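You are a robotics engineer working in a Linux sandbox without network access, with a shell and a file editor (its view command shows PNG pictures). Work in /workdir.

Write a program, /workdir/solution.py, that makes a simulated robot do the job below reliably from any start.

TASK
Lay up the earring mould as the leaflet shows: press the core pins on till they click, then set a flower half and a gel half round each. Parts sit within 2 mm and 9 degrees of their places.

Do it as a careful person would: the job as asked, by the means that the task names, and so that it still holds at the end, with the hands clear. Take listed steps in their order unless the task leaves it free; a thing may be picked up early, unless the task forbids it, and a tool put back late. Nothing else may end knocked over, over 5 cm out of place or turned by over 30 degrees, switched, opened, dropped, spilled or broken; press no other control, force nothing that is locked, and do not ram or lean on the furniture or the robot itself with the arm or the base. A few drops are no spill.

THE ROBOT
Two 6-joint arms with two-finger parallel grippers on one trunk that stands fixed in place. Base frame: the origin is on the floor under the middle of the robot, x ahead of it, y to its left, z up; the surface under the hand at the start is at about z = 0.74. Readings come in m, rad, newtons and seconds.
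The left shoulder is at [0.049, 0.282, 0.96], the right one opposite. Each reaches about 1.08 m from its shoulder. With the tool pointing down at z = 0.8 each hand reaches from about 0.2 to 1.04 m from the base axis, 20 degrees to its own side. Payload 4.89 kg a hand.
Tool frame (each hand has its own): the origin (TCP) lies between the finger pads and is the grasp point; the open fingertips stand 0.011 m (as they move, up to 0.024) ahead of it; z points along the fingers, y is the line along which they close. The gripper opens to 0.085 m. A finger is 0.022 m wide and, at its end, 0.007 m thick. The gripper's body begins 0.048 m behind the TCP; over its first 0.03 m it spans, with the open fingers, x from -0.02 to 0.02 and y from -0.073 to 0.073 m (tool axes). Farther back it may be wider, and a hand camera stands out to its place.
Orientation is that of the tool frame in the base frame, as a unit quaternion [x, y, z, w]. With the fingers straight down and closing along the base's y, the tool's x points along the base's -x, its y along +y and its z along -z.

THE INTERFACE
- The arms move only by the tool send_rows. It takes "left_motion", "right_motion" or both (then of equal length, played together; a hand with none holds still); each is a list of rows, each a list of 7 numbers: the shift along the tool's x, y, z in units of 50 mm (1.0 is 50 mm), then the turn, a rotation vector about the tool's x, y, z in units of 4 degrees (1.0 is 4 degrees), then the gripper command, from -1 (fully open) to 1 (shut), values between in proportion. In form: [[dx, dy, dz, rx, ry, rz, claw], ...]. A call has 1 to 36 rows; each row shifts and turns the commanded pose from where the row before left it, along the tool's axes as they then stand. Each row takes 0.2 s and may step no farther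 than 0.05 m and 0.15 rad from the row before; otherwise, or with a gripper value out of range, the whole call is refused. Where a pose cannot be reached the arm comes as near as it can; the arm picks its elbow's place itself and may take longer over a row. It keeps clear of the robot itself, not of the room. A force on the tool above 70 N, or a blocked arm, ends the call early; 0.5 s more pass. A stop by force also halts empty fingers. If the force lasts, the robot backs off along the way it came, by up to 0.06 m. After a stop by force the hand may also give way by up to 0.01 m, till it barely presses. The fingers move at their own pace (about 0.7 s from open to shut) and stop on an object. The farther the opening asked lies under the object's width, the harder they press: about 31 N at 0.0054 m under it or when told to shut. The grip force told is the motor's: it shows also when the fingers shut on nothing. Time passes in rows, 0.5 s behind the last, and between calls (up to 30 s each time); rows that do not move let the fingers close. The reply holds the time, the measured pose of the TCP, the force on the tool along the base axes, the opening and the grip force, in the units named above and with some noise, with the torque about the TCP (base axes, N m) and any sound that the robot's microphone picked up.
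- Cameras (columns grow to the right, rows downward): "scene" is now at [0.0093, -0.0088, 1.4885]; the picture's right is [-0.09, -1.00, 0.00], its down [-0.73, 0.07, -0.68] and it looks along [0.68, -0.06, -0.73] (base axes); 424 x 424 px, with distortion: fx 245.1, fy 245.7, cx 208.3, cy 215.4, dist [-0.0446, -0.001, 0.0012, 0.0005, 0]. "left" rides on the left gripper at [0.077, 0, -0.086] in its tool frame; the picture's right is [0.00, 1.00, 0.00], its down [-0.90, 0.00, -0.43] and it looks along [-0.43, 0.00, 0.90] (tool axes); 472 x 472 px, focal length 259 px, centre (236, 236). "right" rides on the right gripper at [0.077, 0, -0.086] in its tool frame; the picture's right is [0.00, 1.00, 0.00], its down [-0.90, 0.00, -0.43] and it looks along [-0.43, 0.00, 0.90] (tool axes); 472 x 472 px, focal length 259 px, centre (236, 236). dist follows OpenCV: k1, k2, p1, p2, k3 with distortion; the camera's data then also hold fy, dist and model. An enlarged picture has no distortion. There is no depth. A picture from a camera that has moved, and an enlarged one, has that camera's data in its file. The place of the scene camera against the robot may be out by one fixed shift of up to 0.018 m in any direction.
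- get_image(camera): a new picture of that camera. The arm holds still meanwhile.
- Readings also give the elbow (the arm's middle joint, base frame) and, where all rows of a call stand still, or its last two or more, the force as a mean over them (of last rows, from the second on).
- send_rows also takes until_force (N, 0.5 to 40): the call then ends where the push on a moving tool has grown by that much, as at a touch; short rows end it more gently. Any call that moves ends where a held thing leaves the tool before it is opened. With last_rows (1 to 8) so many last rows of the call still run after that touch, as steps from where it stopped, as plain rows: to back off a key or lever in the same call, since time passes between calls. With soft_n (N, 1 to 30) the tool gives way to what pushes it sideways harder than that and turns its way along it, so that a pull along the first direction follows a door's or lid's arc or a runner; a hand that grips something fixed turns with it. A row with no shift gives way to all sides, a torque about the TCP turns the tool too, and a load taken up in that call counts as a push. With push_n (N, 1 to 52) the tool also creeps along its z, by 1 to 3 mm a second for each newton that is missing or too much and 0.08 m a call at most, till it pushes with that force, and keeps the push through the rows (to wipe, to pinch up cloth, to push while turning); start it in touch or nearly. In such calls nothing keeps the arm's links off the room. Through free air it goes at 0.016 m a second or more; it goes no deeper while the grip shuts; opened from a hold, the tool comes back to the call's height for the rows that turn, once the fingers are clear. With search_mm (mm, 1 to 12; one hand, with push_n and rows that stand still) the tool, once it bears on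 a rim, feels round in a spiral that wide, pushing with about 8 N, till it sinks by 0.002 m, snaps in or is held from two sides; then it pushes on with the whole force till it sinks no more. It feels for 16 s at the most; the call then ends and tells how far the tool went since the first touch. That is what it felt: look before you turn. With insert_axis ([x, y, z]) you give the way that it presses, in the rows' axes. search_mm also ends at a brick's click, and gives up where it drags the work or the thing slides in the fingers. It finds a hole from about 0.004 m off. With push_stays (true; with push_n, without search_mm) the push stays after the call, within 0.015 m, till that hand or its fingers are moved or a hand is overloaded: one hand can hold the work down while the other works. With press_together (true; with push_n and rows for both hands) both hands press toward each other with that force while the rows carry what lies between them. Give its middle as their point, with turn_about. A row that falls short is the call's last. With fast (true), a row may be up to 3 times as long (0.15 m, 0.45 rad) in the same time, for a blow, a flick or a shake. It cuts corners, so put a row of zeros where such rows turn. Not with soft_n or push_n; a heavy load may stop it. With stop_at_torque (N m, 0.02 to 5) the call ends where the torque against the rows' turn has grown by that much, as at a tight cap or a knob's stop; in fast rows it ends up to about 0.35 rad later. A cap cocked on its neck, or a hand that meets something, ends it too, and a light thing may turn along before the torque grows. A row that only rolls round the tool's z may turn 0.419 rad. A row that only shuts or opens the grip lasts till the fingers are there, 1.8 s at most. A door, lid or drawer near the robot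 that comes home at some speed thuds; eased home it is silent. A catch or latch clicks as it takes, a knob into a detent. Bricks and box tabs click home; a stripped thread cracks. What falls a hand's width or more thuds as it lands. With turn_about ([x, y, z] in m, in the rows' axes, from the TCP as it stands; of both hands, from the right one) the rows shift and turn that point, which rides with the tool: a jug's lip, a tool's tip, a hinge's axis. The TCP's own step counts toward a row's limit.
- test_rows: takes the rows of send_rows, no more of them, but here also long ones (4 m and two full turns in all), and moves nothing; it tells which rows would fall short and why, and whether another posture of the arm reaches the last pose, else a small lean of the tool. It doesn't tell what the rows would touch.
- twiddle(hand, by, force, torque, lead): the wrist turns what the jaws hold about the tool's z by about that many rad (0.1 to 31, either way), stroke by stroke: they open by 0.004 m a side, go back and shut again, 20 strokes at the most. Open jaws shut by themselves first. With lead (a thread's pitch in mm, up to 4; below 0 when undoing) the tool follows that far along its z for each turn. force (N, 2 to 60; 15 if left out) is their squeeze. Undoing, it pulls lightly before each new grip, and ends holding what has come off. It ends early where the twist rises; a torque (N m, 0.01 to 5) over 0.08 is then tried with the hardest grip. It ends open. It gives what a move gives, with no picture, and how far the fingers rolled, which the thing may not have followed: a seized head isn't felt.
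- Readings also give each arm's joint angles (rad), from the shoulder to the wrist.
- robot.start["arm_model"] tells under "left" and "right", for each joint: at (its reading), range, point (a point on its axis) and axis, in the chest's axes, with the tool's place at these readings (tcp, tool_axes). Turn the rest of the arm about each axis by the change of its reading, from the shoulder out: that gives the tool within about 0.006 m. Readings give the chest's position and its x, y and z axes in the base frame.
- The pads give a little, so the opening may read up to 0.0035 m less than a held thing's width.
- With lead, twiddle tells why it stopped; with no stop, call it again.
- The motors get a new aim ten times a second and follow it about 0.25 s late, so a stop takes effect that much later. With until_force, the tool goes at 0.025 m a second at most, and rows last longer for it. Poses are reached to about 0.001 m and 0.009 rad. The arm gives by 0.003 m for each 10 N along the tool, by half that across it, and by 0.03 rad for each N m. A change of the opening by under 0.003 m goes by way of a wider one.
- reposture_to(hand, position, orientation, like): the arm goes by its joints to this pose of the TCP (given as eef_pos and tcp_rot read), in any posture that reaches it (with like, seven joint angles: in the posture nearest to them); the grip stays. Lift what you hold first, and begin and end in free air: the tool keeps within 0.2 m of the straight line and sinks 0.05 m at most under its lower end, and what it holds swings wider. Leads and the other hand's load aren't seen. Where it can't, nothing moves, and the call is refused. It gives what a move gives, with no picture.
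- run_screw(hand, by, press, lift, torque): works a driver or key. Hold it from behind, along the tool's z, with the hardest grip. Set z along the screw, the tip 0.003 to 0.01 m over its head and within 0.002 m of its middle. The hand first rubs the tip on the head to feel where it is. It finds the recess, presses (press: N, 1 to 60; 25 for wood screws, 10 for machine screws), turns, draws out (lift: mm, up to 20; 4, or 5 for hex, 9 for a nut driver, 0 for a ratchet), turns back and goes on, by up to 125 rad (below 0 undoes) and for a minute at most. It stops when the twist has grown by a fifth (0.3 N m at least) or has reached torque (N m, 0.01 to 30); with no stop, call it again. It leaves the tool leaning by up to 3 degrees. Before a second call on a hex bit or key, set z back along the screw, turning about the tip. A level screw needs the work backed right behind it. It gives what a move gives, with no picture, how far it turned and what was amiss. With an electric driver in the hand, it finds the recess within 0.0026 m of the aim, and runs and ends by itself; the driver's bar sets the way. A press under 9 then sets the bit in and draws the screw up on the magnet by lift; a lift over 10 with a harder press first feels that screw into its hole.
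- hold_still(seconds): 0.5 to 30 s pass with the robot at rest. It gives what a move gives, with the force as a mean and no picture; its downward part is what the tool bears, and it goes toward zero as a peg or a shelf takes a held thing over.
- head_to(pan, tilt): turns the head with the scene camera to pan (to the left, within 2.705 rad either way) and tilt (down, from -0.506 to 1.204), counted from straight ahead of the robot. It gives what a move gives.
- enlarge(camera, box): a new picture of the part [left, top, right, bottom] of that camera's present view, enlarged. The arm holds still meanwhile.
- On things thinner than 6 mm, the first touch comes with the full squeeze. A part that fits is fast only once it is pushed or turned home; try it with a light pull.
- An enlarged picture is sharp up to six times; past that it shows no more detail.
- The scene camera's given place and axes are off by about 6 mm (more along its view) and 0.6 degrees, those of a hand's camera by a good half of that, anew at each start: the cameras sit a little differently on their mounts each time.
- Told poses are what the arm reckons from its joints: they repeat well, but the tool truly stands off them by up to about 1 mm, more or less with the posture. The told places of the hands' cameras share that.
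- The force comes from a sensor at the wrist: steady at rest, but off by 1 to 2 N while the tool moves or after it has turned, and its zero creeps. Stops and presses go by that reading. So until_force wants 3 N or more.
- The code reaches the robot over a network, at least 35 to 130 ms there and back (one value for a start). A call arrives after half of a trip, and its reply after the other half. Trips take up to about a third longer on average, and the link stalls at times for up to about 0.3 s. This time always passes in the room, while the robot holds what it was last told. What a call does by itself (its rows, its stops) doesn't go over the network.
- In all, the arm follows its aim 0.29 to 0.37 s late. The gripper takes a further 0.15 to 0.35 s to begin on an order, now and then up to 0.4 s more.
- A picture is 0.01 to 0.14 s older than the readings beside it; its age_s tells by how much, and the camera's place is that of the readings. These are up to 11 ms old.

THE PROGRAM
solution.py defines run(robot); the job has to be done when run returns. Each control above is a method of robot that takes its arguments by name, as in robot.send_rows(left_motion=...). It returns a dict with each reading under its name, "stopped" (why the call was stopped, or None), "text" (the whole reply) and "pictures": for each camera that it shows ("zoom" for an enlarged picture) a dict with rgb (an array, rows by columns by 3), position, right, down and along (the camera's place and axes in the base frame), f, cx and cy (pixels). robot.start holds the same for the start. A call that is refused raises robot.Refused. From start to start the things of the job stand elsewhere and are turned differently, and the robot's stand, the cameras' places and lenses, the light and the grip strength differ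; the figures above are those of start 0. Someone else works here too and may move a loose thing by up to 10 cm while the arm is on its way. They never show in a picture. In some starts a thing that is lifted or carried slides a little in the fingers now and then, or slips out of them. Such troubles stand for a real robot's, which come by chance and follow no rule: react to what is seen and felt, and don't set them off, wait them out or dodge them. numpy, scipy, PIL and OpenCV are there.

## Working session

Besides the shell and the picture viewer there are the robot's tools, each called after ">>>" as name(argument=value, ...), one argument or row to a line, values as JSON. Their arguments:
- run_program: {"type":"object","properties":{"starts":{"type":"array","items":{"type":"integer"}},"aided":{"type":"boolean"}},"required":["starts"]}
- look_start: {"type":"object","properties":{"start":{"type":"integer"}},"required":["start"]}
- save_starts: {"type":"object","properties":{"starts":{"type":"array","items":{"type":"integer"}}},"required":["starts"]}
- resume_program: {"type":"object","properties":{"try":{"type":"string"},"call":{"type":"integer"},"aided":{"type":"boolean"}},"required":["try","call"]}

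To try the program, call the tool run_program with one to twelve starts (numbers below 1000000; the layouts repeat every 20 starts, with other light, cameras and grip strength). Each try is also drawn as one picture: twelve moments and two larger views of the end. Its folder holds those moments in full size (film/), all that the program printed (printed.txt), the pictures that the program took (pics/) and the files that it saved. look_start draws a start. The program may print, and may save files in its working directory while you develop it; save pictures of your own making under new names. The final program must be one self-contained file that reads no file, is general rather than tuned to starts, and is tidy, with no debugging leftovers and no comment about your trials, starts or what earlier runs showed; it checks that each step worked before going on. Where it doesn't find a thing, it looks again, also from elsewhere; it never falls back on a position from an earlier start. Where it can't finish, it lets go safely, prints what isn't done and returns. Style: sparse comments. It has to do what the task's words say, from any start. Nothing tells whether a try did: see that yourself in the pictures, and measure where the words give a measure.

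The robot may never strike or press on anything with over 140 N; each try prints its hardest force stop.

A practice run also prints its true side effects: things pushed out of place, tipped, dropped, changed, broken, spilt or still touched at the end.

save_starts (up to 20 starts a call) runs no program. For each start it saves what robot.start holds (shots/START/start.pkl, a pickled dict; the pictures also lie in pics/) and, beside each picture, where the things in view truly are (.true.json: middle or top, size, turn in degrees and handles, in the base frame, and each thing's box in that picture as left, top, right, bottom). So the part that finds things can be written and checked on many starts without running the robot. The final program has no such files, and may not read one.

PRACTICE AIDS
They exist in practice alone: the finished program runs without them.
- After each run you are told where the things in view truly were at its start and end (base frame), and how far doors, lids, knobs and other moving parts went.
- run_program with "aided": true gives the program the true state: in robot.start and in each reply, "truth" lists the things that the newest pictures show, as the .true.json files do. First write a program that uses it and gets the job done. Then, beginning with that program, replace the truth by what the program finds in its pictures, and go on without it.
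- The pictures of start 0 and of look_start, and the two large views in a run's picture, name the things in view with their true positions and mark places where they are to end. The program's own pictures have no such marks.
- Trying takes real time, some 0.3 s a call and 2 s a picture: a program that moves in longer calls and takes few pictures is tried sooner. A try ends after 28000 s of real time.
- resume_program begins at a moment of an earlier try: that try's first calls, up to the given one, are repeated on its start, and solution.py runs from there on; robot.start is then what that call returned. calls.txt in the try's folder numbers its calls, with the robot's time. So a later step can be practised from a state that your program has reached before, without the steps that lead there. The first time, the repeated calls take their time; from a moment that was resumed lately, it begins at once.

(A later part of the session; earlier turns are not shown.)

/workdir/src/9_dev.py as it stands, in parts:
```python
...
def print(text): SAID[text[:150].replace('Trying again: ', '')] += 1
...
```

View /workdir/m2.png

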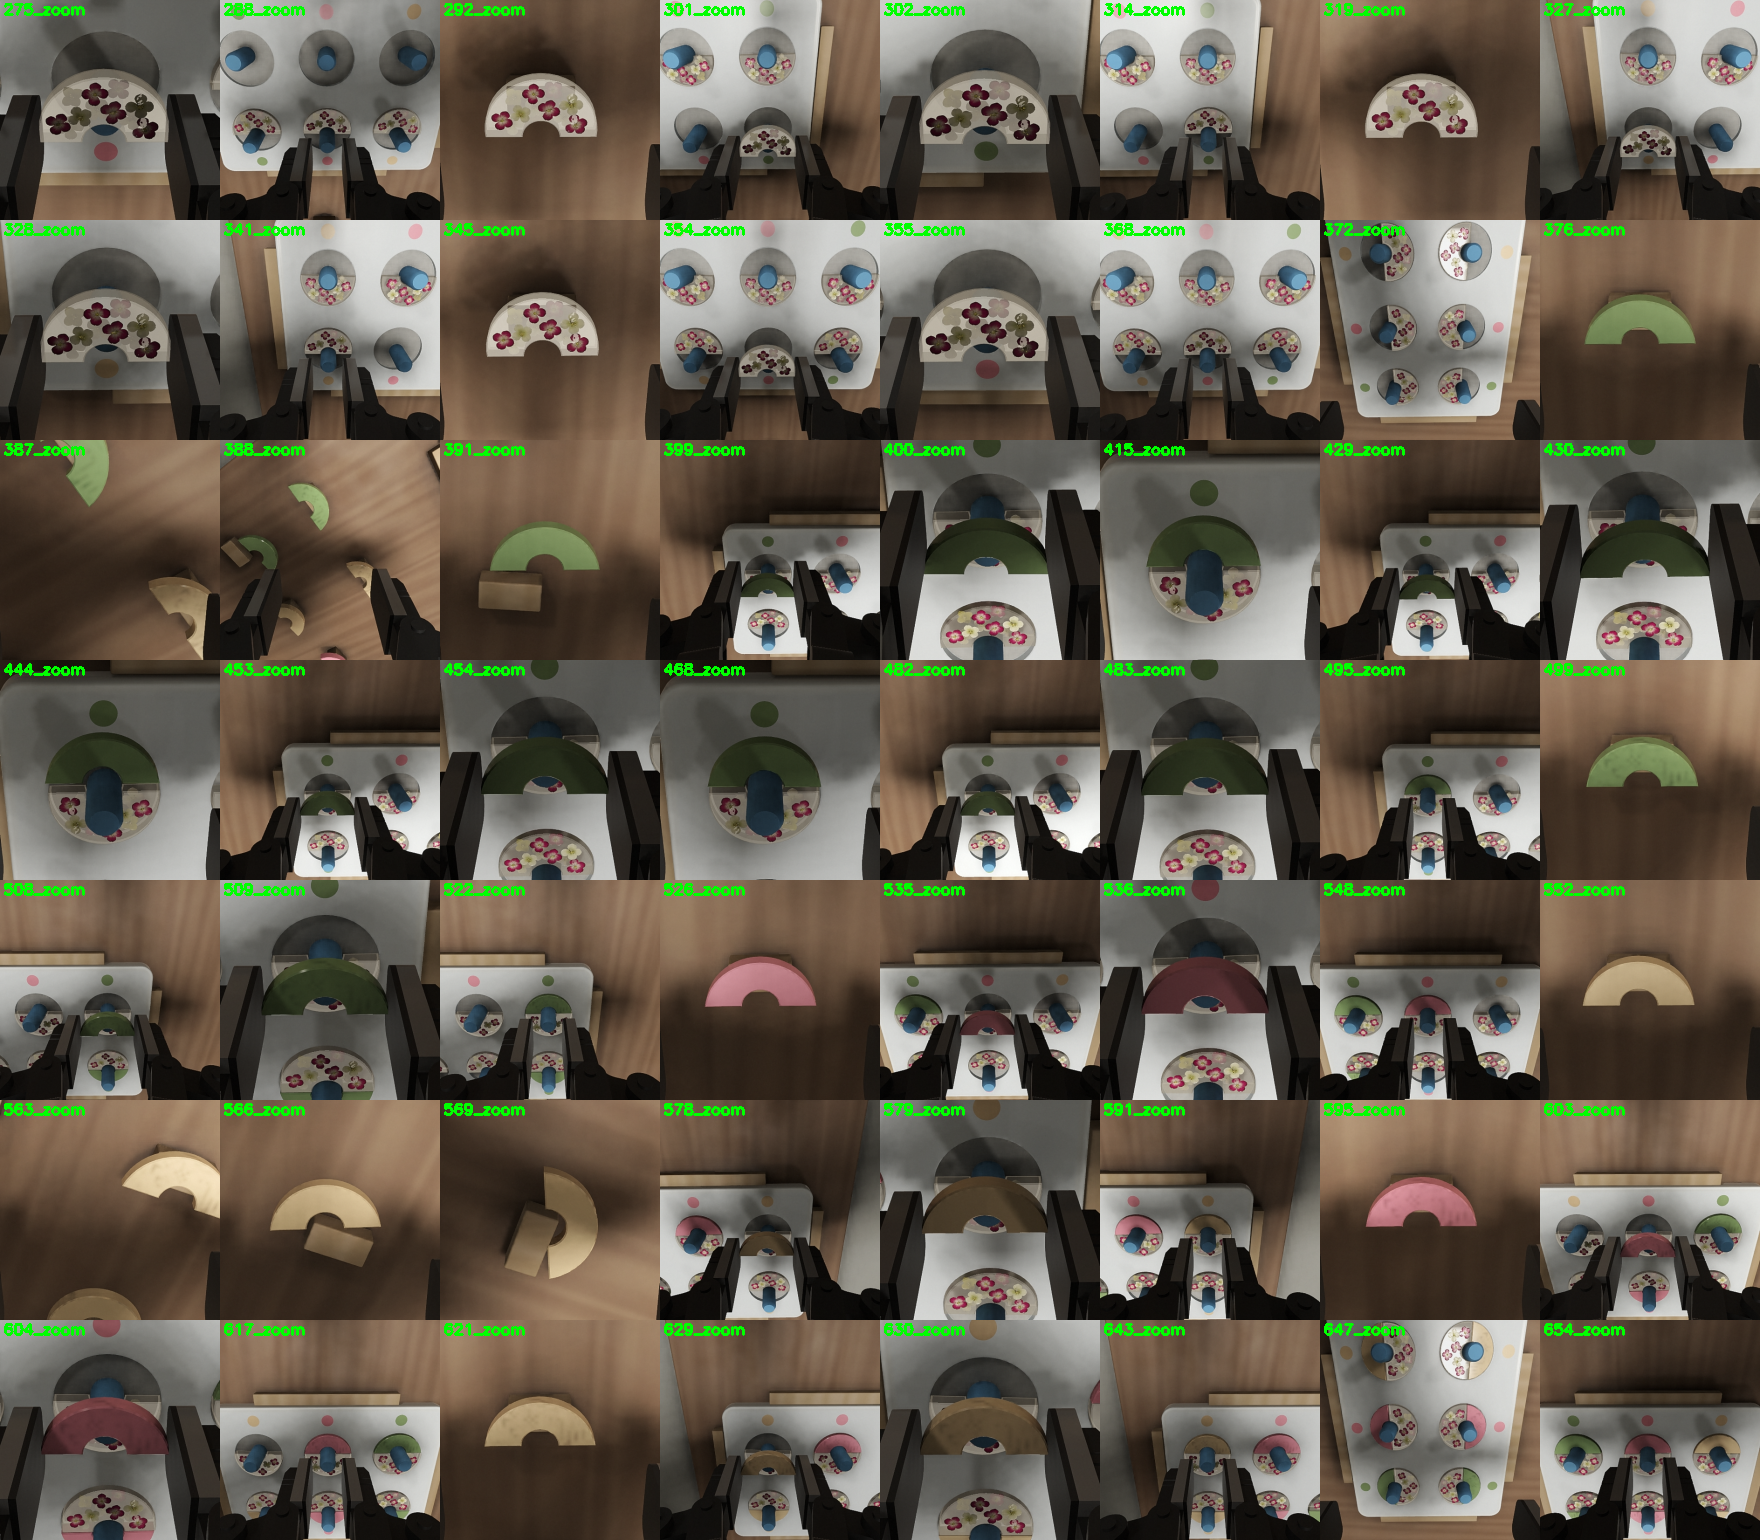

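```bash
cd /workdir && sed -n 1085,1336p solution.py; sed -n 350,400p runs/036_start3412/calls.txt; cat build.sh; cat src/9_dev.py
```

```text
        height = self.mould.pos[2] + HOVER + fingertip(arm.width)
        if arm.aim[2] < height - 2 * MM:
            arm.move((np.r_[arm.aim[:2], height], arm.aim_rot))

    def free_spots(self):
        """Bare places on the table in front of the board, the roomiest and most central first."""
        def rating(spot):
            room = [apart(spot + (ahead, 0, 0), part.middle) for part in self.parts for ahead in (0, 0.06)]
            return min(room + [0.1]) - 0.05 * abs(spot[1])

        spots = self.mould.to_base(grid([-0.21], np.linspace(-0.2, 0.4, 13)) + TABLE * UP)
        return sorted(spots, key=rating, reverse=True)

    def put_down(self, rot):
        """Set the held part down on the bare table, with the tool's axes as given."""
        arm = self.arm
        for spot in self.free_spots():
            pos = np.r_[(spot - rot @ arm.held.middle)[:2], spot[2] + self.underside(rot)]
            if arm.reaches(pos, rot):
                break
        self.carry(pos, rot)
        arm.move((pos + 12 * MM * UP, rot), until_force=6)
        self.check_hold()
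        arm.lower(pos - 5 * MM * UP, force=3)
        part = self.note(None, squared(arm.tool.carry(arm.held)))
        self.let_go()
        return part

    def set_aside(self):
        """Put the held part down so that it is a step nearer to standing the right way up."""
        part = Thing("tool", np.zeros(3), down(0)).carry(self.arm.held)
        top = part.rot[:, 2] * (-1 if part.kind in GELS and part.tilt > 90 else 1)
        tilt, axis = angle_between(top, UP), np.cross(top, UP)
        axis = axis / np.linalg.norm(axis) if np.linalg.norm(axis) > 0.01 else np.array([0, 1, 0])
        if part.kind == "pin" and 35 < tilt < 150:
            yaw, lean = -bearing(top), 0
        elif part.kind == "flower" and tilt > 105:
            yaw, lean = wrap(180 - part.heading), max(tilt - 180, -30)
        else:
            yaw, lean = yaw_of(self.arm.rot), min(tilt, 32)
        lean = Rot.from_rotvec(np.radians(lean) * axis).as_matrix()
        self.put_down(turn("z", np.clip(yaw, -YAW_LIMIT, YAW_LIMIT)) @ lean @ down(0))

    def swing_up(self, part):
        """Raise a lying pin or an overturned flower half, if it lies ready for that in the open."""
        if part.kind == "pin" and abs(part.tilt - 90) < 10:
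            heading, nip, width = bearing(part.rot[:, 2]), part.to_base(14 * MM * UP), 11.2 * MM
        elif part.kind == "flower" and part.tilt > 170:
            heading, nip, width = wrap(part.heading + 180), part.to_base((3 * MM, 0, 0)), 35.4 * MM
        else:
            return False
        if abs(heading) > 40 or self.mould.to_own(part.middle)[0] > -0.18:
            return False
        rot = down(heading, 52)
        corner = np.r_[nip[:2], self.mould.pos[2] + TABLE + 0.7 * MM]
        tips = corner + 11 * MM * rot[:, 0]
        self.take(part, Grip(tips, rot, width, width + 10 * MM, max(width - 17 * MM, 0)))
        part = self.put_down(down(heading, 52 - 90))
        if part.kind == "flower":
            self.take(part, self.plan_grip(part))
            self.set_aside()
        return True

    # ------------------------------------------------------------ laying up

    def aim_at(self, step, cell):
        """Carry the part over its place and measure both; returns the tool's pose that seats it."""
        arm = self.arm

        def seating():
            place = self.place(step, cell)
            return arm.pose_for(replace(place, rot=np.eye(3)) if step == "pin" else place)

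        self.carry(*seating())
        self.view_cell(cell)
        part = arm.tool.carry(arm.held)
        seen = fit_held(arm.look(part.middle, 0.06), part, arm.rot)
        if seen.match > 0.5:
            arm.held = arm.tool.relate(seen)
        if seen.match <= 0.5 or seen.tilt > 15:
            raise Mishap(f"the {part.kind} part has slid in the fingers")
        return seating()

    def press_pin(self, cell):
        arm = self.arm
        pos, rot = self.aim_at("pin", cell)
        self.approach(rot, pos + 12 * MM * UP)
        arm.lower(pos - 7 * MM * UP, force=14)
        self.check_hold()
        if not arm.clicked:
            arm.move((arm.aim, rot), push_n=18, search_mm=4)
            self.check_hold()
        if not arm.clicked and arm.pos[2] > pos[2] + MM:
            raise Mishap("the pin did not click")
        return arm.clicked

    def set_half(self, step, cell):
        """Lower the half beside the pin and stop just short of it, since a nudge unclicks a pin."""
        arm = self.arm
        pos, rot = self.aim_at(step, cell)
        beside, goal = (pos + gap * MM * self.place(step, cell).rot[:, 0] for gap in (4.5, 1.8))
        self.approach(rot, np.r_[beside[:2], arm.aim[2]], beside + 7.5 * MM * UP, goal + 5.5 * MM * UP)
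        for _ in range(2):
            if arm.pos[2] > pos[2] + 4 * MM:
                arm.lower(goal - MM * UP, force=3.5)

    def approach(self, rot, *route):
        stopped = self.arm.move(*((pos, rot) for pos in route), step=5 * MM, until_force=6)
        self.check_hold()
        if stopped:
            raise Mishap("the part met something above its place")

    def is_down(self, step, cell):
        """Press on a pin's top, or on a half astride its pin, and feel whether it is right down."""
        place = self.place(step, cell)
        if step == "pin":
            height = self.feel(place.to_base(PIN_LENGTH * UP), down(0), 0, force=14)
        else:
            height = self.feel(place.to_base((9 * MM, 0, THICKNESS)), down(place.heading + 180), 17 * MM)
        return abs(height) < 1.3 * MM

    def looks_seated(self, view, step, cell):
        place = self.place(step, cell)
        seen = refine([view], place, (MM, MM, 0), (0, 0, 4))
        turned = 0 if step == "pin" else abs(wrap(seen.heading - place.heading))
        return (seen.match > 0.5 and apart(seen.middle, place.middle) < 1.7 * MM and turned < 7
                and has_colour(view, seen))

    def verify(self, step, cell, clicked=False):
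        """Tick a place off if its part sits there by touch and by sight, else strike it off."""
        place = self.place(step, cell)
        self.done.discard((step, cell))
        if not clicked and not self.is_down(step, cell):
            return False
        if not self.looks_seated(self.view_cell(cell), step, cell):
            self.hover(place.pos, down(crosswise(yaw_of(self.arm.rot))), 50 * MM)
            if not self.looks_seated(self.view_cell(cell), step, cell):
                return False
        self.done.add((step, cell))
        self.parts = [part for part in self.parts if not coincide(part, place)]
        return True

    def fill(self, step, cell, part):
        arm = self.arm
        part = self.locate(part)
        self.searched = 0
        for key in self.undone():
            place = self.place(*key)
            if place.kind == part.kind and apart(place.middle, part.middle) < 4 * MM and part.tilt < 25:
                if self.verify(*key):
                    return
        if any(apart(grip.tips, part.middle) < 0.03 for grip in self.failed):
            view = arm.look(part.middle, 0.16)
            self.enlist(self.loose_parts(view, self.mould, part.middle, 0.07, KINDS, ()))
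        if self.swing_up(part):
            return
        grip = self.plan_grip(part)
        self.take(part, grip)
        if not seatable(part, grip.rot, grip.width) or apart(arm.root, self.place(step, cell).pos) > REACH:
            return self.set_aside()
        clicked = self.press_pin(cell) if step == "pin" else self.set_half(step, cell)
        self.let_go()
        if not self.verify(step, cell, clicked):
            self.note(None, replace(self.place(step, cell), sunk=0))
            raise Mishap(f"the {part.kind} part does not sit in its place")

    def choose(self, step, cells):
        """The part to take next, with the arm and the cell that suit it best."""
        def stretch(way):
            arm, part, cell = way
            place = self.place(step, cell).pos
            far = max(apart(arm.root, part.middle), apart(arm.root, place), 0.86)
            return far + 0.02 * (arm is not self.arm) + 0.01 * apart(part.middle, place)

        def priority(way):
            arm, part, _ = way
            return (part is self.urgent, part.match > 0.65, part.tilt < 20,
                    arm is not self.nearest_arm(self.mould.pos), stretch(way))

        ways = [[(arm, part, cell) for arm in self.arms for cell in cells
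                 if self.place(step, cell).kind == part.kind] for part in self.parts]
        return max((min(options, key=stretch) for options in ways if options), default=None, key=priority)

    def audit(self):
        """Check each place that does not look as it should, and every pin if one was heard to pop."""
        self.use(self.nearest_arm(self.mould.pos))
        self.hover(self.mould.pos - 0.02 * down(0)[:, 0], down(0), 0.085, 0.08)
        view = self.arm.look(self.mould.pos, 0.17)
        self.track_mould(view)
        popped = any(arm.popped for arm in self.arms)
        doubted = [key for key in PLACES
                   if self.looks_seated(view, *key) != (key in self.done) or (popped and key[0] == "pin")]
        for key in doubted:
            self.verify(*key)
        for arm in self.arms:
            arm.popped = False

    def advance(self):
        """Get one part nearer to its place."""
        if not self.head.mould:
            self.survey()
            self.pedestals = self.pedestals or [
                self.mould.to_own(part.middle) for part in self.parts if part.kind != "pin"]
        if not self.colours:
            self.use(self.nearest_arm(self.mould.pos))
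            self.parts = [self.mould.carry(self.head.mould.relate(part)) for part in self.parts]
        step = self.undone()[0][0]
        cells = [cell for other, cell in self.undone() if other == step]
        way = self.choose(step, cells)
        if not way:
            return self.search([self.place(step, cell) for cell in cells])
        arm, part, cell = way
        self.use(arm)
        self.fill(step, cell, part)
        if arm.popped or all((step, cell) in self.done for cell in cells):
            self.audit()

    def clear_hand(self):
        arm = self.arm
        if not arm:
            return
        if arm.held:
            with suppress(Mishap):
                self.set_aside()
        if arm.held:
            arm.lower(np.r_[arm.aim[:2], TABLE_Z], force=3)
        self.let_go()

    def lay_up(self):
        for _ in range(TRIES):
            try:
                self.advance()
            except Mishap as mishap:
                print(f"Trying again: {mishap}.")
                self.clear_hand()
            if not self.undone():
                return
        raise Stuck("too many tries went wrong")


def run(robot):
    job = Job(robot)
    try:
        job.lay_up()
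        print("The mould is laid up.")
    except (Stuck, robot.Refused) as reason:
        missing = ", ".join(f"{step} {cell + 1}" for step, cell in job.undone())
        print(f"Stopped: {reason}. Not done, by cavity: {missing}.")
    with suppress(Stuck, robot.Refused):
        job.clear_hand()
        for arm in job.arms:
            arm.park()
350 494.6 s send_rows
351 495.9 s send_rows
352 496.9 s send_rows
353 502.0 s send_rows
354 503.1 s hold_still
355 503.2 s enlarge
356 503.3 s enlarge
357 504.3 s send_rows
358 505.8 s send_rows
359 506.7 s send_rows
360 508.4 s send_rows
361 509.7 s send_rows
362 510.6 s send_rows
363 512.2 s send_rows
364 513.9 s send_rows
365 515.9 s send_rows
366 516.8 s send_rows
367 518.6 s send_rows
368 519.6 s send_rows
369 520.6 s hold_still
370 520.7 s enlarge
371 522.4 s send_rows
372 523.3 s send_rows
373 525.0 s send_rows
374 527.1 s send_rows
375 528.0 s send_rows
376 529.9 s send_rows
377 532.2 s send_rows
378 533.5 s send_rows
379 534.9 s send_rows
380 535.8 s send_rows
381 536.7 s send_rows
382 537.8 s hold_still
383 537.8 s enlarge
384 538.0 s enlarge
385 539.1 s send_rows
386 540.9 s send_rows
387 541.8 s send_rows
388 543.5 s send_rows
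389 544.8 s send_rows
390 545.8 s send_rows
391 547.3 s send_rows
392 549.0 s send_rows
393 551.0 s send_rows
394 551.9 s send_rows
395 553.8 s send_rows
396 554.7 s send_rows
397 555.8 s hold_still
398 555.9 s enlarge
399 557.8 s send_rows
400 559.9 s send_rows
#!/bin/bash
cd /workdir
if [ "$1" = dev ]; then cat src/[1-9]_*.py | sed "s/^DROP = 0.0/DROP = ${2:-0.0}/" > solution.py; else cat src/[1-8]_*.py | grep -v '# DEV$' > solution.py; fi
python -m py_compile solution.py && wc -l solution.py


# ================================================================ DEV HARNESS
import pickle, traceback, time, sys, builtins
np.set_printoptions(suppress=True, linewidth=250, precision=2)
DROP = 0.0
OUT = open('out.txt', 'w'); LOG = []
def P(*a): builtins.print(*a, file=OUT, flush=True)
def mm(v): return np.round(np.asarray(v) * 1000, 1).tolist()
def show(t): return None if t is None else f"{t.kind}@{mm(t.middle)} h{bearing(t.rot[:, 2 if t.kind == 'pin' else 0]):.1f} t{t.tilt:.1f} m{t.match:.2f}"
Thing.__repr__ = show
def callers():
    f, names = sys._getframe(2), []
    while f and f.f_code.co_name != 'run':
        if f.f_code.co_name not in ('move', 'look', 'picture', 'wrapped', '<genexpr>', '<listcomp>'): names.append(f.f_code.co_name)
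        f = f.f_back
    return '<'.join(names[:2])
class Spy:
    def __init__(s, robot):
        s.robot, s.start, s.Refused, s.n = robot, dict(robot.start), robot.Refused, 0
        global RNG; s.drops = 0; RNG = np.random.default_rng(int(robot.start['pictures']['scene']['rgb'].sum()))
    def __getattr__(s, name):
        def call(**k):
            if DROP and name == 'send_rows':
                f, chain = sys._getframe(1), []
                while f: chain.append(f.f_code.co_name); f = f.f_back
                key = [x for x in k if 'motion' in x][0]; rows = k[key]
                if 'aim_at' in chain and len(rows) > 3 and s.drops < 8 and RNG.random() < DROP * (0.35 if 'press_pin' in chain else 1):
                    i = RNG.integers(0, len(rows)) if RNG.random() < 0.6 else len(rows) - RNG.integers(1, 4); s.drops += 1
                    r = s.robot.send_rows(**{key: [r_[:6] + [r_[6] if j < i else r_[6] - 0.45] for j, r_ in enumerate(rows)]}); s.n += 1
                    P('MISHAP (dropped by test)', r['stopped'])
                    r2 = s.robot.send_rows(**{key: [[0] * 6 + [rows[0][6]]]}); s.n += 1
                    return dict(r2, stopped=r['stopped'])
            r = getattr(s.robot, name)(**k); s.n += 1; who = callers()
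            if name in ('enlarge', 'get_image'):
                pic = list(r['pictures'].values())[0]
                LOG.append(dict(tag=who, cam=k['camera'], pic=pic, truth=r.get('truth'), fits=[], call=s.n))
                P(f'  #{s.n} pic {len(LOG) - 1} {who}')
            elif name == 'send_rows':
                side = 'left' if 'left_motion' in k else 'right'
                extra = [l[:170] for l in r['text'].split('\n') if not l.startswith(('left_', 'right_', 'left joints', 'right joints', 'chest', 'head ', 'clock', 'truth'))]
                e = Rot.from_matrix(Rot.from_quat(r[side + '_tcp_rot']).as_matrix() @ down(0).T).as_euler('ZYX', degrees=True)
                P(f"  #{s.n} t{r['clock']} {side[0]} {who}", mm(r[side + '_eef_pos']), np.round(e, 1).tolist(), 'F', np.asarray(r[side + '_ft_force']).tolist(), 'w', mm(r[side + '_gripper_width']), r[side + '_gripper_force'], {a: b for a, b in k.items() if 'motion' not in a} or '', extra or '')
            return r
        return call
def trace_fn(owner, name):
    fn = owner[name] if isinstance(owner, dict) else getattr(owner, name)
    def wrapped(*a, **k):
        if not isinstance(owner, dict): P('>', name, *[x.name if isinstance(x, Camera) else mm(x) if isinstance(x, np.ndarray) and x.ndim == 1 else x for x in a[1:] if not (isinstance(x, np.ndarray) and x.ndim > 1)])
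        res = fn(*a, **k)
        things = [t for t in (res if isinstance(res, (list, tuple)) else [res]) if isinstance(t, Thing)]
        for v in [x for x in (a[0] if isinstance(a[0], list) else a[:1]) if isinstance(x, View)]:
            for l in LOG[::-1]:
                if l['pic']['rgb'] is v.picture['rgb']:
                    if name == 'confirm': l['fits'] = sorted(l['fits'] * l.get('conf', 0) + [(t.kind, t.pos, t.rot, t.match) for t in things], key=lambda f: -f[3])[:1]; l['conf'] = 1; break
                    l['fits'] += [(t.kind, t.pos, t.rot, t.match) for t in things]
                    l.setdefault('args', []).append((name, [(x.kind, x.pos, x.rot) if isinstance(x, Thing) else [(y.kind, y.pos, y.rot, 0, y.sunk) for y in x] if isinstance(x, list) else x for x in a[1:] if not callable(x)]))
                    break
        P('<', name, res if things or not isinstance(res, (np.ndarray, tuple)) else '')
        return res
    if isinstance(owner, dict): owner[name] = wrapped
    else: setattr(owner, name, wrapped)
for name in ('fit_mould', 'find_parts', 'fit_held', 'confirm'):
    if name in globals(): trace_fn(globals(), name)
if 'Job' in globals():
    for name in ('survey', 'peer', 'verify', 'calibrate', 'fill', 'locate', 'pick', 'press_pin', 'set_half', 'set_aside', 'search', 'measure'):
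        if hasattr(Job, name): trace_fn(Job, name)
_look = Camera.look
def look(self, point, span):
    v = _look(self, point, span); LOG[-1].update(eye=v.eye, axes=v.axes, cast=v.cast, point=point, span=span, mould=self.mould and (self.mould.pos, self.mould.rot)); return v
Camera.look = look
import builtins, collections
SAID = collections.Counter()
def print(text): SAID[text[:150].replace('Trying again: ', '')] += 1
real_run = run
def run(robot):
    t0 = time.process_time()
    try:
        real_run(Spy(robot))
    except Exception:
        P(traceback.format_exc()); builtins.print(traceback.format_exc()[-300:])
    finally:
        builtins.print(dict(SAID))
        for l in LOG:
            l['pic'] = dict(l['pic'], rgb=cv2.imencode('.png', l['pic']['rgb'])[1])
        pickle.dump(LOG, open('log.pkl', 'wb')); P('cpu', time.process_time() - t0)
```

```bash
cd /workdir && cat src/2_arm.py
```

```text
# ---------------------------------------------------------------- cameras and arms

class Stuck(Exception):
    """The job cannot go on."""


def down(yaw, pitch=0.0):
    """Tool axes with the fingers down. At yaw 0 the camera is on the robot's side of the hand."""
    return turn("z", yaw) @ turn("y", 180 + pitch)


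def fingertip(width):
    """How far the fingertips stand ahead of the TCP at this opening."""
    return np.interp(width / MM, (0, 11, 22, 34, 45, 60, 85), (24.4, 24.3, 23.8, 22.9, 21.7, 19, 11)) * MM


class Camera:
    def __init__(self, robot, name):
        self.robot, self.name, self.lens = robot, name, robot.start["pictures"][name]
        self.mount, self.cast, self.mould = np.zeros(6), np.zeros(3), None

    def sight(self, point):
        """A point in the camera's own axes."""
        axes = np.array([self.lens[key] for key in ("right", "down", "along")])
        return axes @ (point - self.lens["position"])

    def look(self, point, span):
        """An enlarged view of what lies round the point, about span wide."""
        own, size = self.sight(point), np.array(self.lens["rgb"].shape[1::-1])
        scale = self.lens["f"] / max(own[2], 0.02)
        half = min(scale * span, size.min()) / 2
        middle = np.clip(scale * own[:2] + (self.lens["cx"], self.lens["cy"]), half, size - half)
        box = [int(round(edge)) for edge in (*(middle - half), *(middle + half))]
        return View(self.picture(box), self.mount, self.cast)

    def picture(self, box):
        return self.robot.enlarge(camera=self.name, box=box)["pictures"]["zoom"]


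class Head(Camera):
    def face(self, point):
        way = point - self.lens["position"]
        self.robot.head_to(pan=float(np.arctan2(way[1], way[0])),
                           tilt=min(float(np.arctan2(-way[2], np.hypot(*way[:2]))), 1.2))
        self.lens = self.robot.get_image(camera=self.name)["pictures"][self.name]
        return View(self.lens, self.mount, self.cast)


class Arm(Camera):
    def __init__(self, robot, name):
        super().__init__(robot, name)
        self.root = np.add(robot.start["chest position"], robot.start["arm_model"][name]["point"][0])
        self.held, self.at_rest, self.popped = None, True, False
        self.read(robot.start)
        self.aim, self.aim_rot, self.gap = self.pos, self.rot, self.width

    def read(self, reply):
        self.pos = np.array(reply[self.name + "_eef_pos"])
        self.rot = Rot.from_quat(reply[self.name + "_tcp_rot"]).as_matrix()
        self.width = reply[self.name + "_gripper_width"]
        heard = "".join(re.findall("^heard:.*", reply["text"], re.MULTILINE))
        self.clicked = "snap" in heard or "click" in heard
        self.popped |= "pop" in heard
        return reply["stopped"]

    def sight(self, point):
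        return ((point - self.pos) @ self.rot - LENS_AT) @ LENS_AXES

    def picture(self, box):
        """The camera is placed by the tool's reading at rest, so that eye and hand share one frame."""
        if not self.at_rest:
            self.read(self.robot.hold_still(seconds=0.5))
            self.at_rest = True
        return dict(super().picture(box), position=self.tool.to_base(LENS_AT))

    def rows(self, goal, goal_rot, step):
        """Rows that lead straight to a pose; turns never go round the back of the wrist."""
        pos, rot, rows = self.aim, self.aim_rot, []
        start, end = (np.r_[p, Rot.from_matrix(r @ down(0).T).as_rotvec()]
                      for p, r in ((pos, rot), (goal, goal_rot)))
        shift, spin = np.linalg.norm((end - start).reshape(2, 3), axis=1)
        for between in np.linspace(start, end, 2 + int(max(shift / step, spin / 0.145)))[1:]:
            axes = Rot.from_rotvec(between[3:]).as_matrix() @ down(0)
            rows.append([*((between[:3] - pos) @ rot / 0.05),
                         *(Rot.from_matrix(rot.T @ axes).as_rotvec(degrees=True) / 4),
                         np.clip(1 - self.gap / 0.0425, -1, 1)])
            pos, rot = between[:3], axes
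        return np.array(rows).tolist()

    def move(self, *poses, gap=None, step=0.04, **options):
        """Go through the poses, each a position and tool axes. Returns why it stopped, if it did."""
        self.gap = self.gap if gap is None else gap
        stopped, self.at_rest = None, False
        for pos, rot in poses:
            rows, way = self.rows(pos, rot, step), pos - self.aim
            while rows and not stopped:
                stopped = self.read(self.robot.send_rows(**{self.name + "_motion": rows[:36]}, **options))
                rows = rows[36:]
            length = np.linalg.norm(way) + 1e-9
            on_line = not stopped or "on the row's line" in stopped
            if stopped and on_line:
                pos = pos + way * ((self.pos - pos) @ way) / length ** 2
            shift, spin = self.pos - pos, Rot.from_matrix(self.rot @ rot.T).as_rotvec()
            astray = np.linalg.norm(shift) > 3 * MM + 0.015 * length or np.linalg.norm(spin) > 0.03
            stopped = stopped or ("short of its aim" if astray else None)
            # The commanded pose is not told: reckon it, and let the readings draw it along.
            share = 0.2 if on_line and not astray and "push_n" not in options else 1.0
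            self.aim = pos + max(share, length / (length + 0.12)) * shift
            self.aim_rot = Rot.from_rotvec(share * spin).as_matrix() @ rot
            if stopped:
                break
        return stopped

    def reaches(self, pos, rot):
        reply = self.robot.test_rows(**{self.name + "_motion": self.rows(pos, rot, 0.045)[:36]})
        return "fall short" not in reply["text"]

    def grip(self, gap):
        self.move((self.aim, self.aim_rot), gap=gap)

    def drawn_in(self, pos):
        """The nearest place at the same height that the hand reaches with its fingers down."""
        rise = pos[2] + 0.242 - self.root[2]
        reach = np.hypot(np.sqrt(0.805 ** 2 - rise ** 2) + 0.1, 0.14)
        return pos + (self.root - pos) * (1, 1, 0) * max(0, 1 - reach / apart(pos, self.root))

    def travel(self, pos, rot, gap=None, step=0.04):
        """Rise to the higher of the two ends, cross over and come down."""
        top = max(self.aim[2], pos[2])
        route = [(self.drawn_in(np.r_[end[:2], top]), axes)
                 for end, axes in ((self.aim, self.aim_rot), (pos, rot)) if top > end[2] + 3 * MM]
        return self.move(*route, (pos, rot), gap=gap, step=step)

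    def lower(self, pos, force):
        """Move on to pos, or till something is touched."""
        return self.move((pos, self.aim_rot), step=2 * MM, until_force=force)

    def park(self):
        home = np.array([0.5, 1.15 * self.root[1], TABLE_Z + 0.32])
        if np.linalg.norm(self.pos - home) > 0.01 and self.travel(home, down(0)):
            raise Stuck(f"the {self.name} arm cannot get out of the way")

    @property
    def tool(self):
        return Thing("tool", self.pos, self.rot)

    def pose_for(self, goal):
        """The tool's pose that brings the held part to the goal."""
        rot = goal.rot @ self.held.rot.T
        return goal.pos - rot @ self.held.pos, rot
```

```bash
cd /workdir && grep -n "def feel" -A22 solution.py; grep -n "def let_go" -A14 solution.py; grep -n "def calibrate" -A40 solution.py; grep -n "def track_mould" -A25 solution.py; grep -n "def view_cell" -A12 solution.py; grep -n "^TRIES" solution.py
cat > solution.py <<'E'
def run(robot):
    s = robot.start
    print(s["stopped"], s["right_eef_pos"], s["right_tcp_rot"], s["right_ft_force"], s["right_gripper_width"])
    print([l for l in s["text"].split("\n") if not l.startswith(("left", "right", "chest", "head", "truth"))])
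    r = robot.get_image(camera="right")
    for t in r.get("truth", []):
        if "green" in str(t) or "mould" in str(t):
            print(t)
E
```

```text
892:    def feel(self, point, rot, gap, force=4, slack=12 * MM):
893-        """How far above the point the fingertips meet something."""
894-        arm, pos = self.arm, point + fingertip(gap) * UP
895-        self.hover(point, rot, gap)
896-        if not arm.move((pos + slack * UP, rot), until_force=6):
897-            arm.lower(pos - slack * UP, force)
898-        height = arm.pos[2] - fingertip(arm.width) - point[2]
899-        self.let_go()
900-        return height
901-
902-    def use(self, arm):
903-        for other in self.arms:
904-            if other is not arm:
905-                other.park()
906-        self.arm = arm
907-        if not arm.mould:
908-            self.calibrate(arm)
909-        self.mould = arm.mould
910-
911-    def track_mould(self, view):
912-        """Follow the mould's play between its stops by the dots in view."""
913-        shifts = np.array([find_dot(view, dot) - dot for dot in self.mould.to_base(DOTS)])
914-        if not np.isnan(shifts).all():
1078:    def let_go(self):
1079-        arm = self.arm
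1080-        if arm.held:
1081-            arm.grip(arm.width + 7 * MM)
1082-            arm.held = None
1083-            if arm.rot[2, 2] > -0.99:
1084-                arm.move((arm.aim - 18 * MM * arm.aim_rot[:, 2], arm.aim_rot), step=5 * MM)
1085-        height = self.mould.pos[2] + HOVER + fingertip(arm.width)
1086-        if arm.aim[2] < height - 2 * MM:
1087-            arm.move((np.r_[arm.aim[:2], height], arm.aim_rot))
1088-
1089-    def free_spots(self):
1090-        """Bare places on the table in front of the board, the roomiest and most central first."""
1091-        def rating(spot):
1092-            room = [apart(spot + (ahead, 0, 0), part.middle) for part in self.parts for ahead in (0, 0.06)]
865:    def calibrate(self, arm):
866-        """Find the mould and the hand camera's mount together, from four stands, and read the dots."""
867-        sightings, outward = [], bearing(self.mould.pos - arm.root)
868-        for side, ahead, inward, height in STANDS:
869-            rot = down(outward + 90 * side)
870-            self.hover(self.mould.pos - ahead * rot[:, 0] + inward * down(outward)[:, 0], rot, 0.085, height)
871-            view = arm.look(self.mould.pos, 0.22)
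872-            fit = fit_mould(view, self.mould, 2)
873-            if fit.match > 0.33:
874-                self.mould = replace(fit, rot=turn("z", fit.heading))
875-                sightings.append((view, fit))
876-        if len(sightings) < 3:
877-            self.lose_mould()
878-        mount, self.mould = fit_mount(sightings, arm.mount)
879-        # Pictures leave open how far the camera is behind the fingertips; a touch settles it.
880-        rise = self.feel(self.mould.to_base((-0.026, 0, 0)), rot, 11 * MM, slack=22 * MM)
881-        if abs(rise) > 20 * MM:
882-            self.lose_mould()
883-        arm.mount = mount - np.r_[rise * LENS_AXES[2], 0, 0, 0]
884-        arm.mould = replace(self.mould, pos=self.mould.pos + rise * UP)
885-        # Glare bleaches the dots, so each is read where its colour is strongest.
886-        tones = zip(*(dot_tones(*sighting) for sighting in sightings))
887-        dots, white = zip(*(max(readings, key=lambda tone: np.hypot(*tone[0, 1:])) for readings in tones))
888-        arm.cast = arm.cast + np.median(white, axis=0) * (0, 1, 1)
889-        self.colours = self.colours or min(
890-            permutations(GELS * 2), key=lambda kinds: sum(map(hue_gap, dots, kinds)))
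891-
892-    def feel(self, point, rot, gap, force=4, slack=12 * MM):
893-        """How far above the point the fingertips meet something."""
894-        arm, pos = self.arm, point + fingertip(gap) * UP
895-        self.hover(point, rot, gap)
896-        if not arm.move((pos + slack * UP, rot), until_force=6):
897-            arm.lower(pos - slack * UP, force)
898-        height = arm.pos[2] - fingertip(arm.width) - point[2]
899-        self.let_go()
900-        return height
901-
902-    def use(self, arm):
903-        for other in self.arms:
904-            if other is not arm:
905-                other.park()
911:    def track_mould(self, view):
912-        """Follow the mould's play between its stops by the dots in view."""
913-        shifts = np.array([find_dot(view, dot) - dot for dot in self.mould.to_base(DOTS)])
914-        if not np.isnan(shifts).all():
915-            self.mould = self.arm.mould = replace(self.mould, pos=self.mould.pos + np.nanmedian(shifts, 0))
916-        elif refine([view], self.mould, (MM, MM, 0), 0).match < 0.25:
917-            self.lose_mould()
918-
919-    def view_cell(self, cell):
920-        view = self.arm.look(self.mould.to_base(STUDS[cell]) + 0.02 * self.arm.rot[:, 0], 0.16)
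921-        self.track_mould(view)
922-        return view
923-
924-    def inspect(self, part, span):
925-        """The loose part of this kind that is now at or near the part's place, and the view of it."""
926-        view = self.arm.look(part.middle, span)
927-        found = self.loose_parts(view, self.mould, part.middle, 0.65 * span, [part.kind], [part.kind])
928-        found = [new for new in found
929-                 if not any(coincide(new, other) for other in self.parts if other is not part)]
930-        return max(found, default=None, key=lambda new: new.match - apart(new.middle, part.middle)), view
931-
932-    def locate(self, part):
933-        """Hover over a part, from one side after another, till a close look finds it under the hand."""
934-        stands = []
935-        while len(stands) < 7:
936-            yaws = [yaw_of(self.plan_grip(part).rot), 90, -90, 0]
919:    def view_cell(self, cell):
920-        view = self.arm.look(self.mould.to_base(STUDS[cell]) + 0.02 * self.arm.rot[:, 0], 0.16)
921-        self.track_mould(view)
922-        return view
923-
924-    def inspect(self, part, span):
925-        """The loose part of this kind that is now at or near the part's place, and the view of it."""
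926-        view = self.arm.look(part.middle, span)
927-        found = self.loose_parts(view, self.mould, part.middle, 0.65 * span, [part.kind], [part.kind])
928-        found = [new for new in found
929-                 if not any(coincide(new, other) for other in self.parts if other is not part)]
930-        return max(found, default=None, key=lambda new: new.match - apart(new.middle, part.middle)), view
931-
708:TRIES = 80
```

>>> resume_program(
  try="036_start3412",
  call=393,
  aided=true,
)

```text
start 3412: the program ran to its end; ended at 551 s after 1 calls; force stops 0; side effects: gel half is still touched; picture: runs/037_start3412/film.png
truly, at the start (base frame, m): flower half middle [0.545, 0.08, 0.763], turned -90.0 degrees; beige gel half middle [0.613, -0.272, 0.763], turned -90.0 degrees; flower half middle [0.545, 0.01, 0.763], turned -90.0 degrees; beige gel half middle [0.613, -0.342, 0.763], turned -90.0 degrees; flower half middle [0.613, 0.08, 0.763], turned -90.0 degrees; pink gel half middle [0.681, -0.272, 0.763], turned -90.0 degrees; flower half middle [0.613, 0.01, 0.763], turned -90.0 degrees; pink gel half middle [0.681, -0.342, 0.763], turned -90.0 degrees; flower half middle [0.681, 0.08, 0.763], turned -90.0 degrees; green gel half middle [0.545, -0.272, 0.763], turned -90.0 degrees; flower half middle [0.681, 0.01, 0.763], turned -90.0 degrees; green gel half middle [0.545, -0.342, 0.763], turned -90.0 degrees; core pin middle [0.778, -0.044, 0.763], turned 134.0 degrees; core pin middle [0.64, -0.437, 0.763], turned -62.0 degrees; core pin middle [0.554, 0.263, 0.751], turned 0.0 degrees; core pin middle [0.498, -0.441, 0.763], turned -58.0 degrees
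truly, at the end (base frame, m): flower half middle [0.558, -0.106, 0.762], turned -92.0 degrees; beige gel half middle [0.613, -0.272, 0.763], turned -90.0 degrees; flower half middle [0.559, -0.143, 0.762], turned 90.0 degrees; flower half middle [0.61, -0.107, 0.762], turned -91.0 degrees; pink gel half middle [0.681, -0.272, 0.763], turned -90.0 degrees; flower half middle [0.61, -0.143, 0.762], turned 92.0 degrees; flower half middle [0.663, -0.106, 0.762], turned -89.0 degrees; flower half middle [0.662, -0.143, 0.762], turned 91.0 degrees; green gel half middle [0.663, -0.165, 0.765], turned 90.0 degrees; core pin middle [0.663, -0.153, 0.771], turned 134.0 degrees; core pin middle [0.559, -0.153, 0.771], turned -61.0 degrees; core pin middle [0.558, -0.096, 0.771], turned -90.0 degrees; core pin middle [0.662, -0.096, 0.771], turned -12.0 degrees; core pin middle [0.611, -0.153, 0.771], turned -72.0 degrees; earring mould middle [0.61, -0.125, 0.758], turned -90.0 degrees; earring board middle [0.76, -0.125, 0.75], turned -90.0 degrees
stopped in row 7 (right hand): the force on the tool changed by as much as was asked; the commanded pose now lies on the row's line, as far along as the tool got [0.662, -0.1624, 0.7923] [0.708, -0.706, 0.002, -0.001] [0.4, -0.2, 0.6] 0.0164
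['clock: 551.0', "stopped in row 7 (right hand): the force on the tool changed by as much as was asked; the commanded pose now lies on the row's line, as far along as the tool got"]
{'name': 'green gel half', 'centre': [0.663, -0.165, 0.765], 'size': [0.015, 0.035, 0.006], 'yaw': 90.0, 'tilt': 0, 'foot_top_z': [0.763, 0.768]}
{'name': 'earring mould', 'centre': [0.61, -0.125, 0.758], 'size': [0.128, 0.168, 0.012], 'yaw': -90.0, 'tilt': 0, 'foot_top_z': [0.752, 0.764]}
```

>>> resume_program(
  try="036_start3412",
  call=384,
  aided=true,
)

```text
start 3412: the program ran to its end; ended at 538 s after 1 calls; force stops 0; side effects: gel half is still touched; picture: runs/038_start3412/film.png
truly, at the start (base frame, m): flower half middle [0.545, 0.08, 0.763], turned -90.0 degrees; beige gel half middle [0.613, -0.272, 0.763], turned -90.0 degrees; flower half middle [0.545, 0.01, 0.763], turned -90.0 degrees; beige gel half middle [0.613, -0.342, 0.763], turned -90.0 degrees; flower half middle [0.613, 0.08, 0.763], turned -90.0 degrees; pink gel half middle [0.681, -0.272, 0.763], turned -90.0 degrees; flower half middle [0.613, 0.01, 0.763], turned -90.0 degrees; pink gel half middle [0.681, -0.342, 0.763], turned -90.0 degrees; flower half middle [0.681, 0.08, 0.763], turned -90.0 degrees; green gel half middle [0.545, -0.272, 0.763], turned -90.0 degrees; flower half middle [0.681, 0.01, 0.763], turned -90.0 degrees; green gel half middle [0.545, -0.342, 0.763], turned -90.0 degrees; core pin middle [0.778, -0.044, 0.763], turned 134.0 degrees; core pin middle [0.64, -0.437, 0.763], turned -62.0 degrees; core pin middle [0.554, 0.263, 0.751], turned 0.0 degrees; core pin middle [0.498, -0.441, 0.763], turned -58.0 degrees
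truly, at the end (base frame, m): flower half middle [0.558, -0.106, 0.762], turned -92.0 degrees; beige gel half middle [0.613, -0.272, 0.763], turned -90.0 degrees; flower half middle [0.559, -0.143, 0.762], turned 90.0 degrees; flower half middle [0.61, -0.107, 0.762], turned -91.0 degrees; pink gel half middle [0.681, -0.272, 0.763], turned -90.0 degrees; flower half middle [0.61, -0.143, 0.762], turned 92.0 degrees; flower half middle [0.663, -0.106, 0.762], turned -89.0 degrees; flower half middle [0.662, -0.143, 0.762], turned 91.0 degrees; green gel half middle [0.662, -0.162, 0.793], turned 91.0 degrees; core pin middle [0.662, -0.153, 0.771], turned 134.0 degrees; core pin middle [0.558, -0.153, 0.771], turned -61.0 degrees; core pin middle [0.558, -0.096, 0.771], turned -90.0 degrees; core pin middle [0.662, -0.096, 0.771], turned -12.0 degrees; core pin middle [0.61, -0.153, 0.771], turned -72.0 degrees; earring mould middle [0.61, -0.125, 0.758], turned -90.0 degrees; earring board middle [0.76, -0.125, 0.75], turned -90.0 degrees
None [0.6612, -0.1645, 0.8135] [-0.707, 0.707, -0.002, 0.001] [0.4, -0.8, -0.9] 0.0349
['4.07 times; it has an f, cx and cy of its own']
{'name': 'green gel half', 'centre': [0.662, -0.162, 0.793], 'size': [0.015, 0.035, 0.006], 'yaw': 91.0, 'tilt': 1, 'foot_top_z': [0.79, 0.796]}
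{'name': 'earring mould', 'centre': [0.61, -0.125, 0.758], 'size': [0.128, 0.168, 0.012], 'yaw': -90.0, 'tilt': 0, 'foot_top_z': [0.752, 0.764]}
```

>>> resume_program(
  try="036_start3412",
  call=388,
  aided=true,
)

```text
start 3412: the program ran to its end; ended at 544 s after 1 calls; force stops 0; side effects: batch mould is still touched; gel half is still touched; picture: runs/039_start3412/film.png
truly, at the start (base frame, m): flower half middle [0.545, 0.08, 0.763], turned -90.0 degrees; beige gel half middle [0.613, -0.272, 0.763], turned -90.0 degrees; flower half middle [0.545, 0.01, 0.763], turned -90.0 degrees; beige gel half middle [0.613, -0.342, 0.763], turned -90.0 degrees; flower half middle [0.613, 0.08, 0.763], turned -90.0 degrees; pink gel half middle [0.681, -0.272, 0.763], turned -90.0 degrees; flower half middle [0.613, 0.01, 0.763], turned -90.0 degrees; pink gel half middle [0.681, -0.342, 0.763], turned -90.0 degrees; flower half middle [0.681, 0.08, 0.763], turned -90.0 degrees; green gel half middle [0.545, -0.272, 0.763], turned -90.0 degrees; flower half middle [0.681, 0.01, 0.763], turned -90.0 degrees; green gel half middle [0.545, -0.342, 0.763], turned -90.0 degrees; core pin middle [0.778, -0.044, 0.763], turned 134.0 degrees; core pin middle [0.64, -0.437, 0.763], turned -62.0 degrees; core pin middle [0.554, 0.263, 0.751], turned 0.0 degrees; core pin middle [0.498, -0.441, 0.763], turned -58.0 degrees
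truly, at the end (base frame, m): flower half middle [0.558, -0.106, 0.762], turned -92.0 degrees; beige gel half middle [0.613, -0.272, 0.763], turned -90.0 degrees; flower half middle [0.559, -0.143, 0.762], turned 90.0 degrees; pink gel half middle [0.681, -0.272, 0.763], turned -90.0 degrees; flower half middle [0.61, -0.143, 0.762], turned 92.0 degrees; flower half middle [0.663, -0.106, 0.762], turned -89.0 degrees; flower half middle [0.662, -0.143, 0.762], turned 91.0 degrees; green gel half middle [0.663, -0.165, 0.766], turned 90.0 degrees; core pin middle [0.663, -0.153, 0.771], turned 134.0 degrees; core pin middle [0.559, -0.153, 0.771], turned -61.0 degrees; core pin middle [0.662, -0.096, 0.771], turned -12.0 degrees; core pin middle [0.611, -0.153, 0.771], turned -72.0 degrees; earring mould middle [0.61, -0.125, 0.758], turned -90.0 degrees; earring board middle [0.76, -0.125, 0.75], turned -90.0 degrees; earring leaflet middle [0.924, -0.125, 0.885], turned -90.0 degrees; cream middle [0.587, 0.58, 0.757], turned -90.0 degrees
stopped in row 4 (right hand): the force on the tool changed by as much as was asked; the commanded pose now lies on the row's line, as far along as the tool got [0.6626, -0.168, 0.7859] [-0.702, 0.712, -0.002, 0.001] [0.1, -0.1, 0.1] 0.0349
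['clock: 543.5', "stopped in row 4 (right hand): the force on the tool changed by as much as was asked; the commanded pose now lies on the row's line, as far along as the tool got"]
{'name': 'green gel half', 'centre': [0.663, -0.165, 0.766], 'size': [0.015, 0.035, 0.006], 'yaw': 90.0, 'tilt': 1, 'foot_top_z': [0.763, 0.769]}
{'name': 'earring mould', 'centre': [0.61, -0.125, 0.758], 'size': [0.128, 0.168, 0.012], 'yaw': -90.0, 'tilt': 0, 'foot_top_z': [0.752, 0.764]}
```

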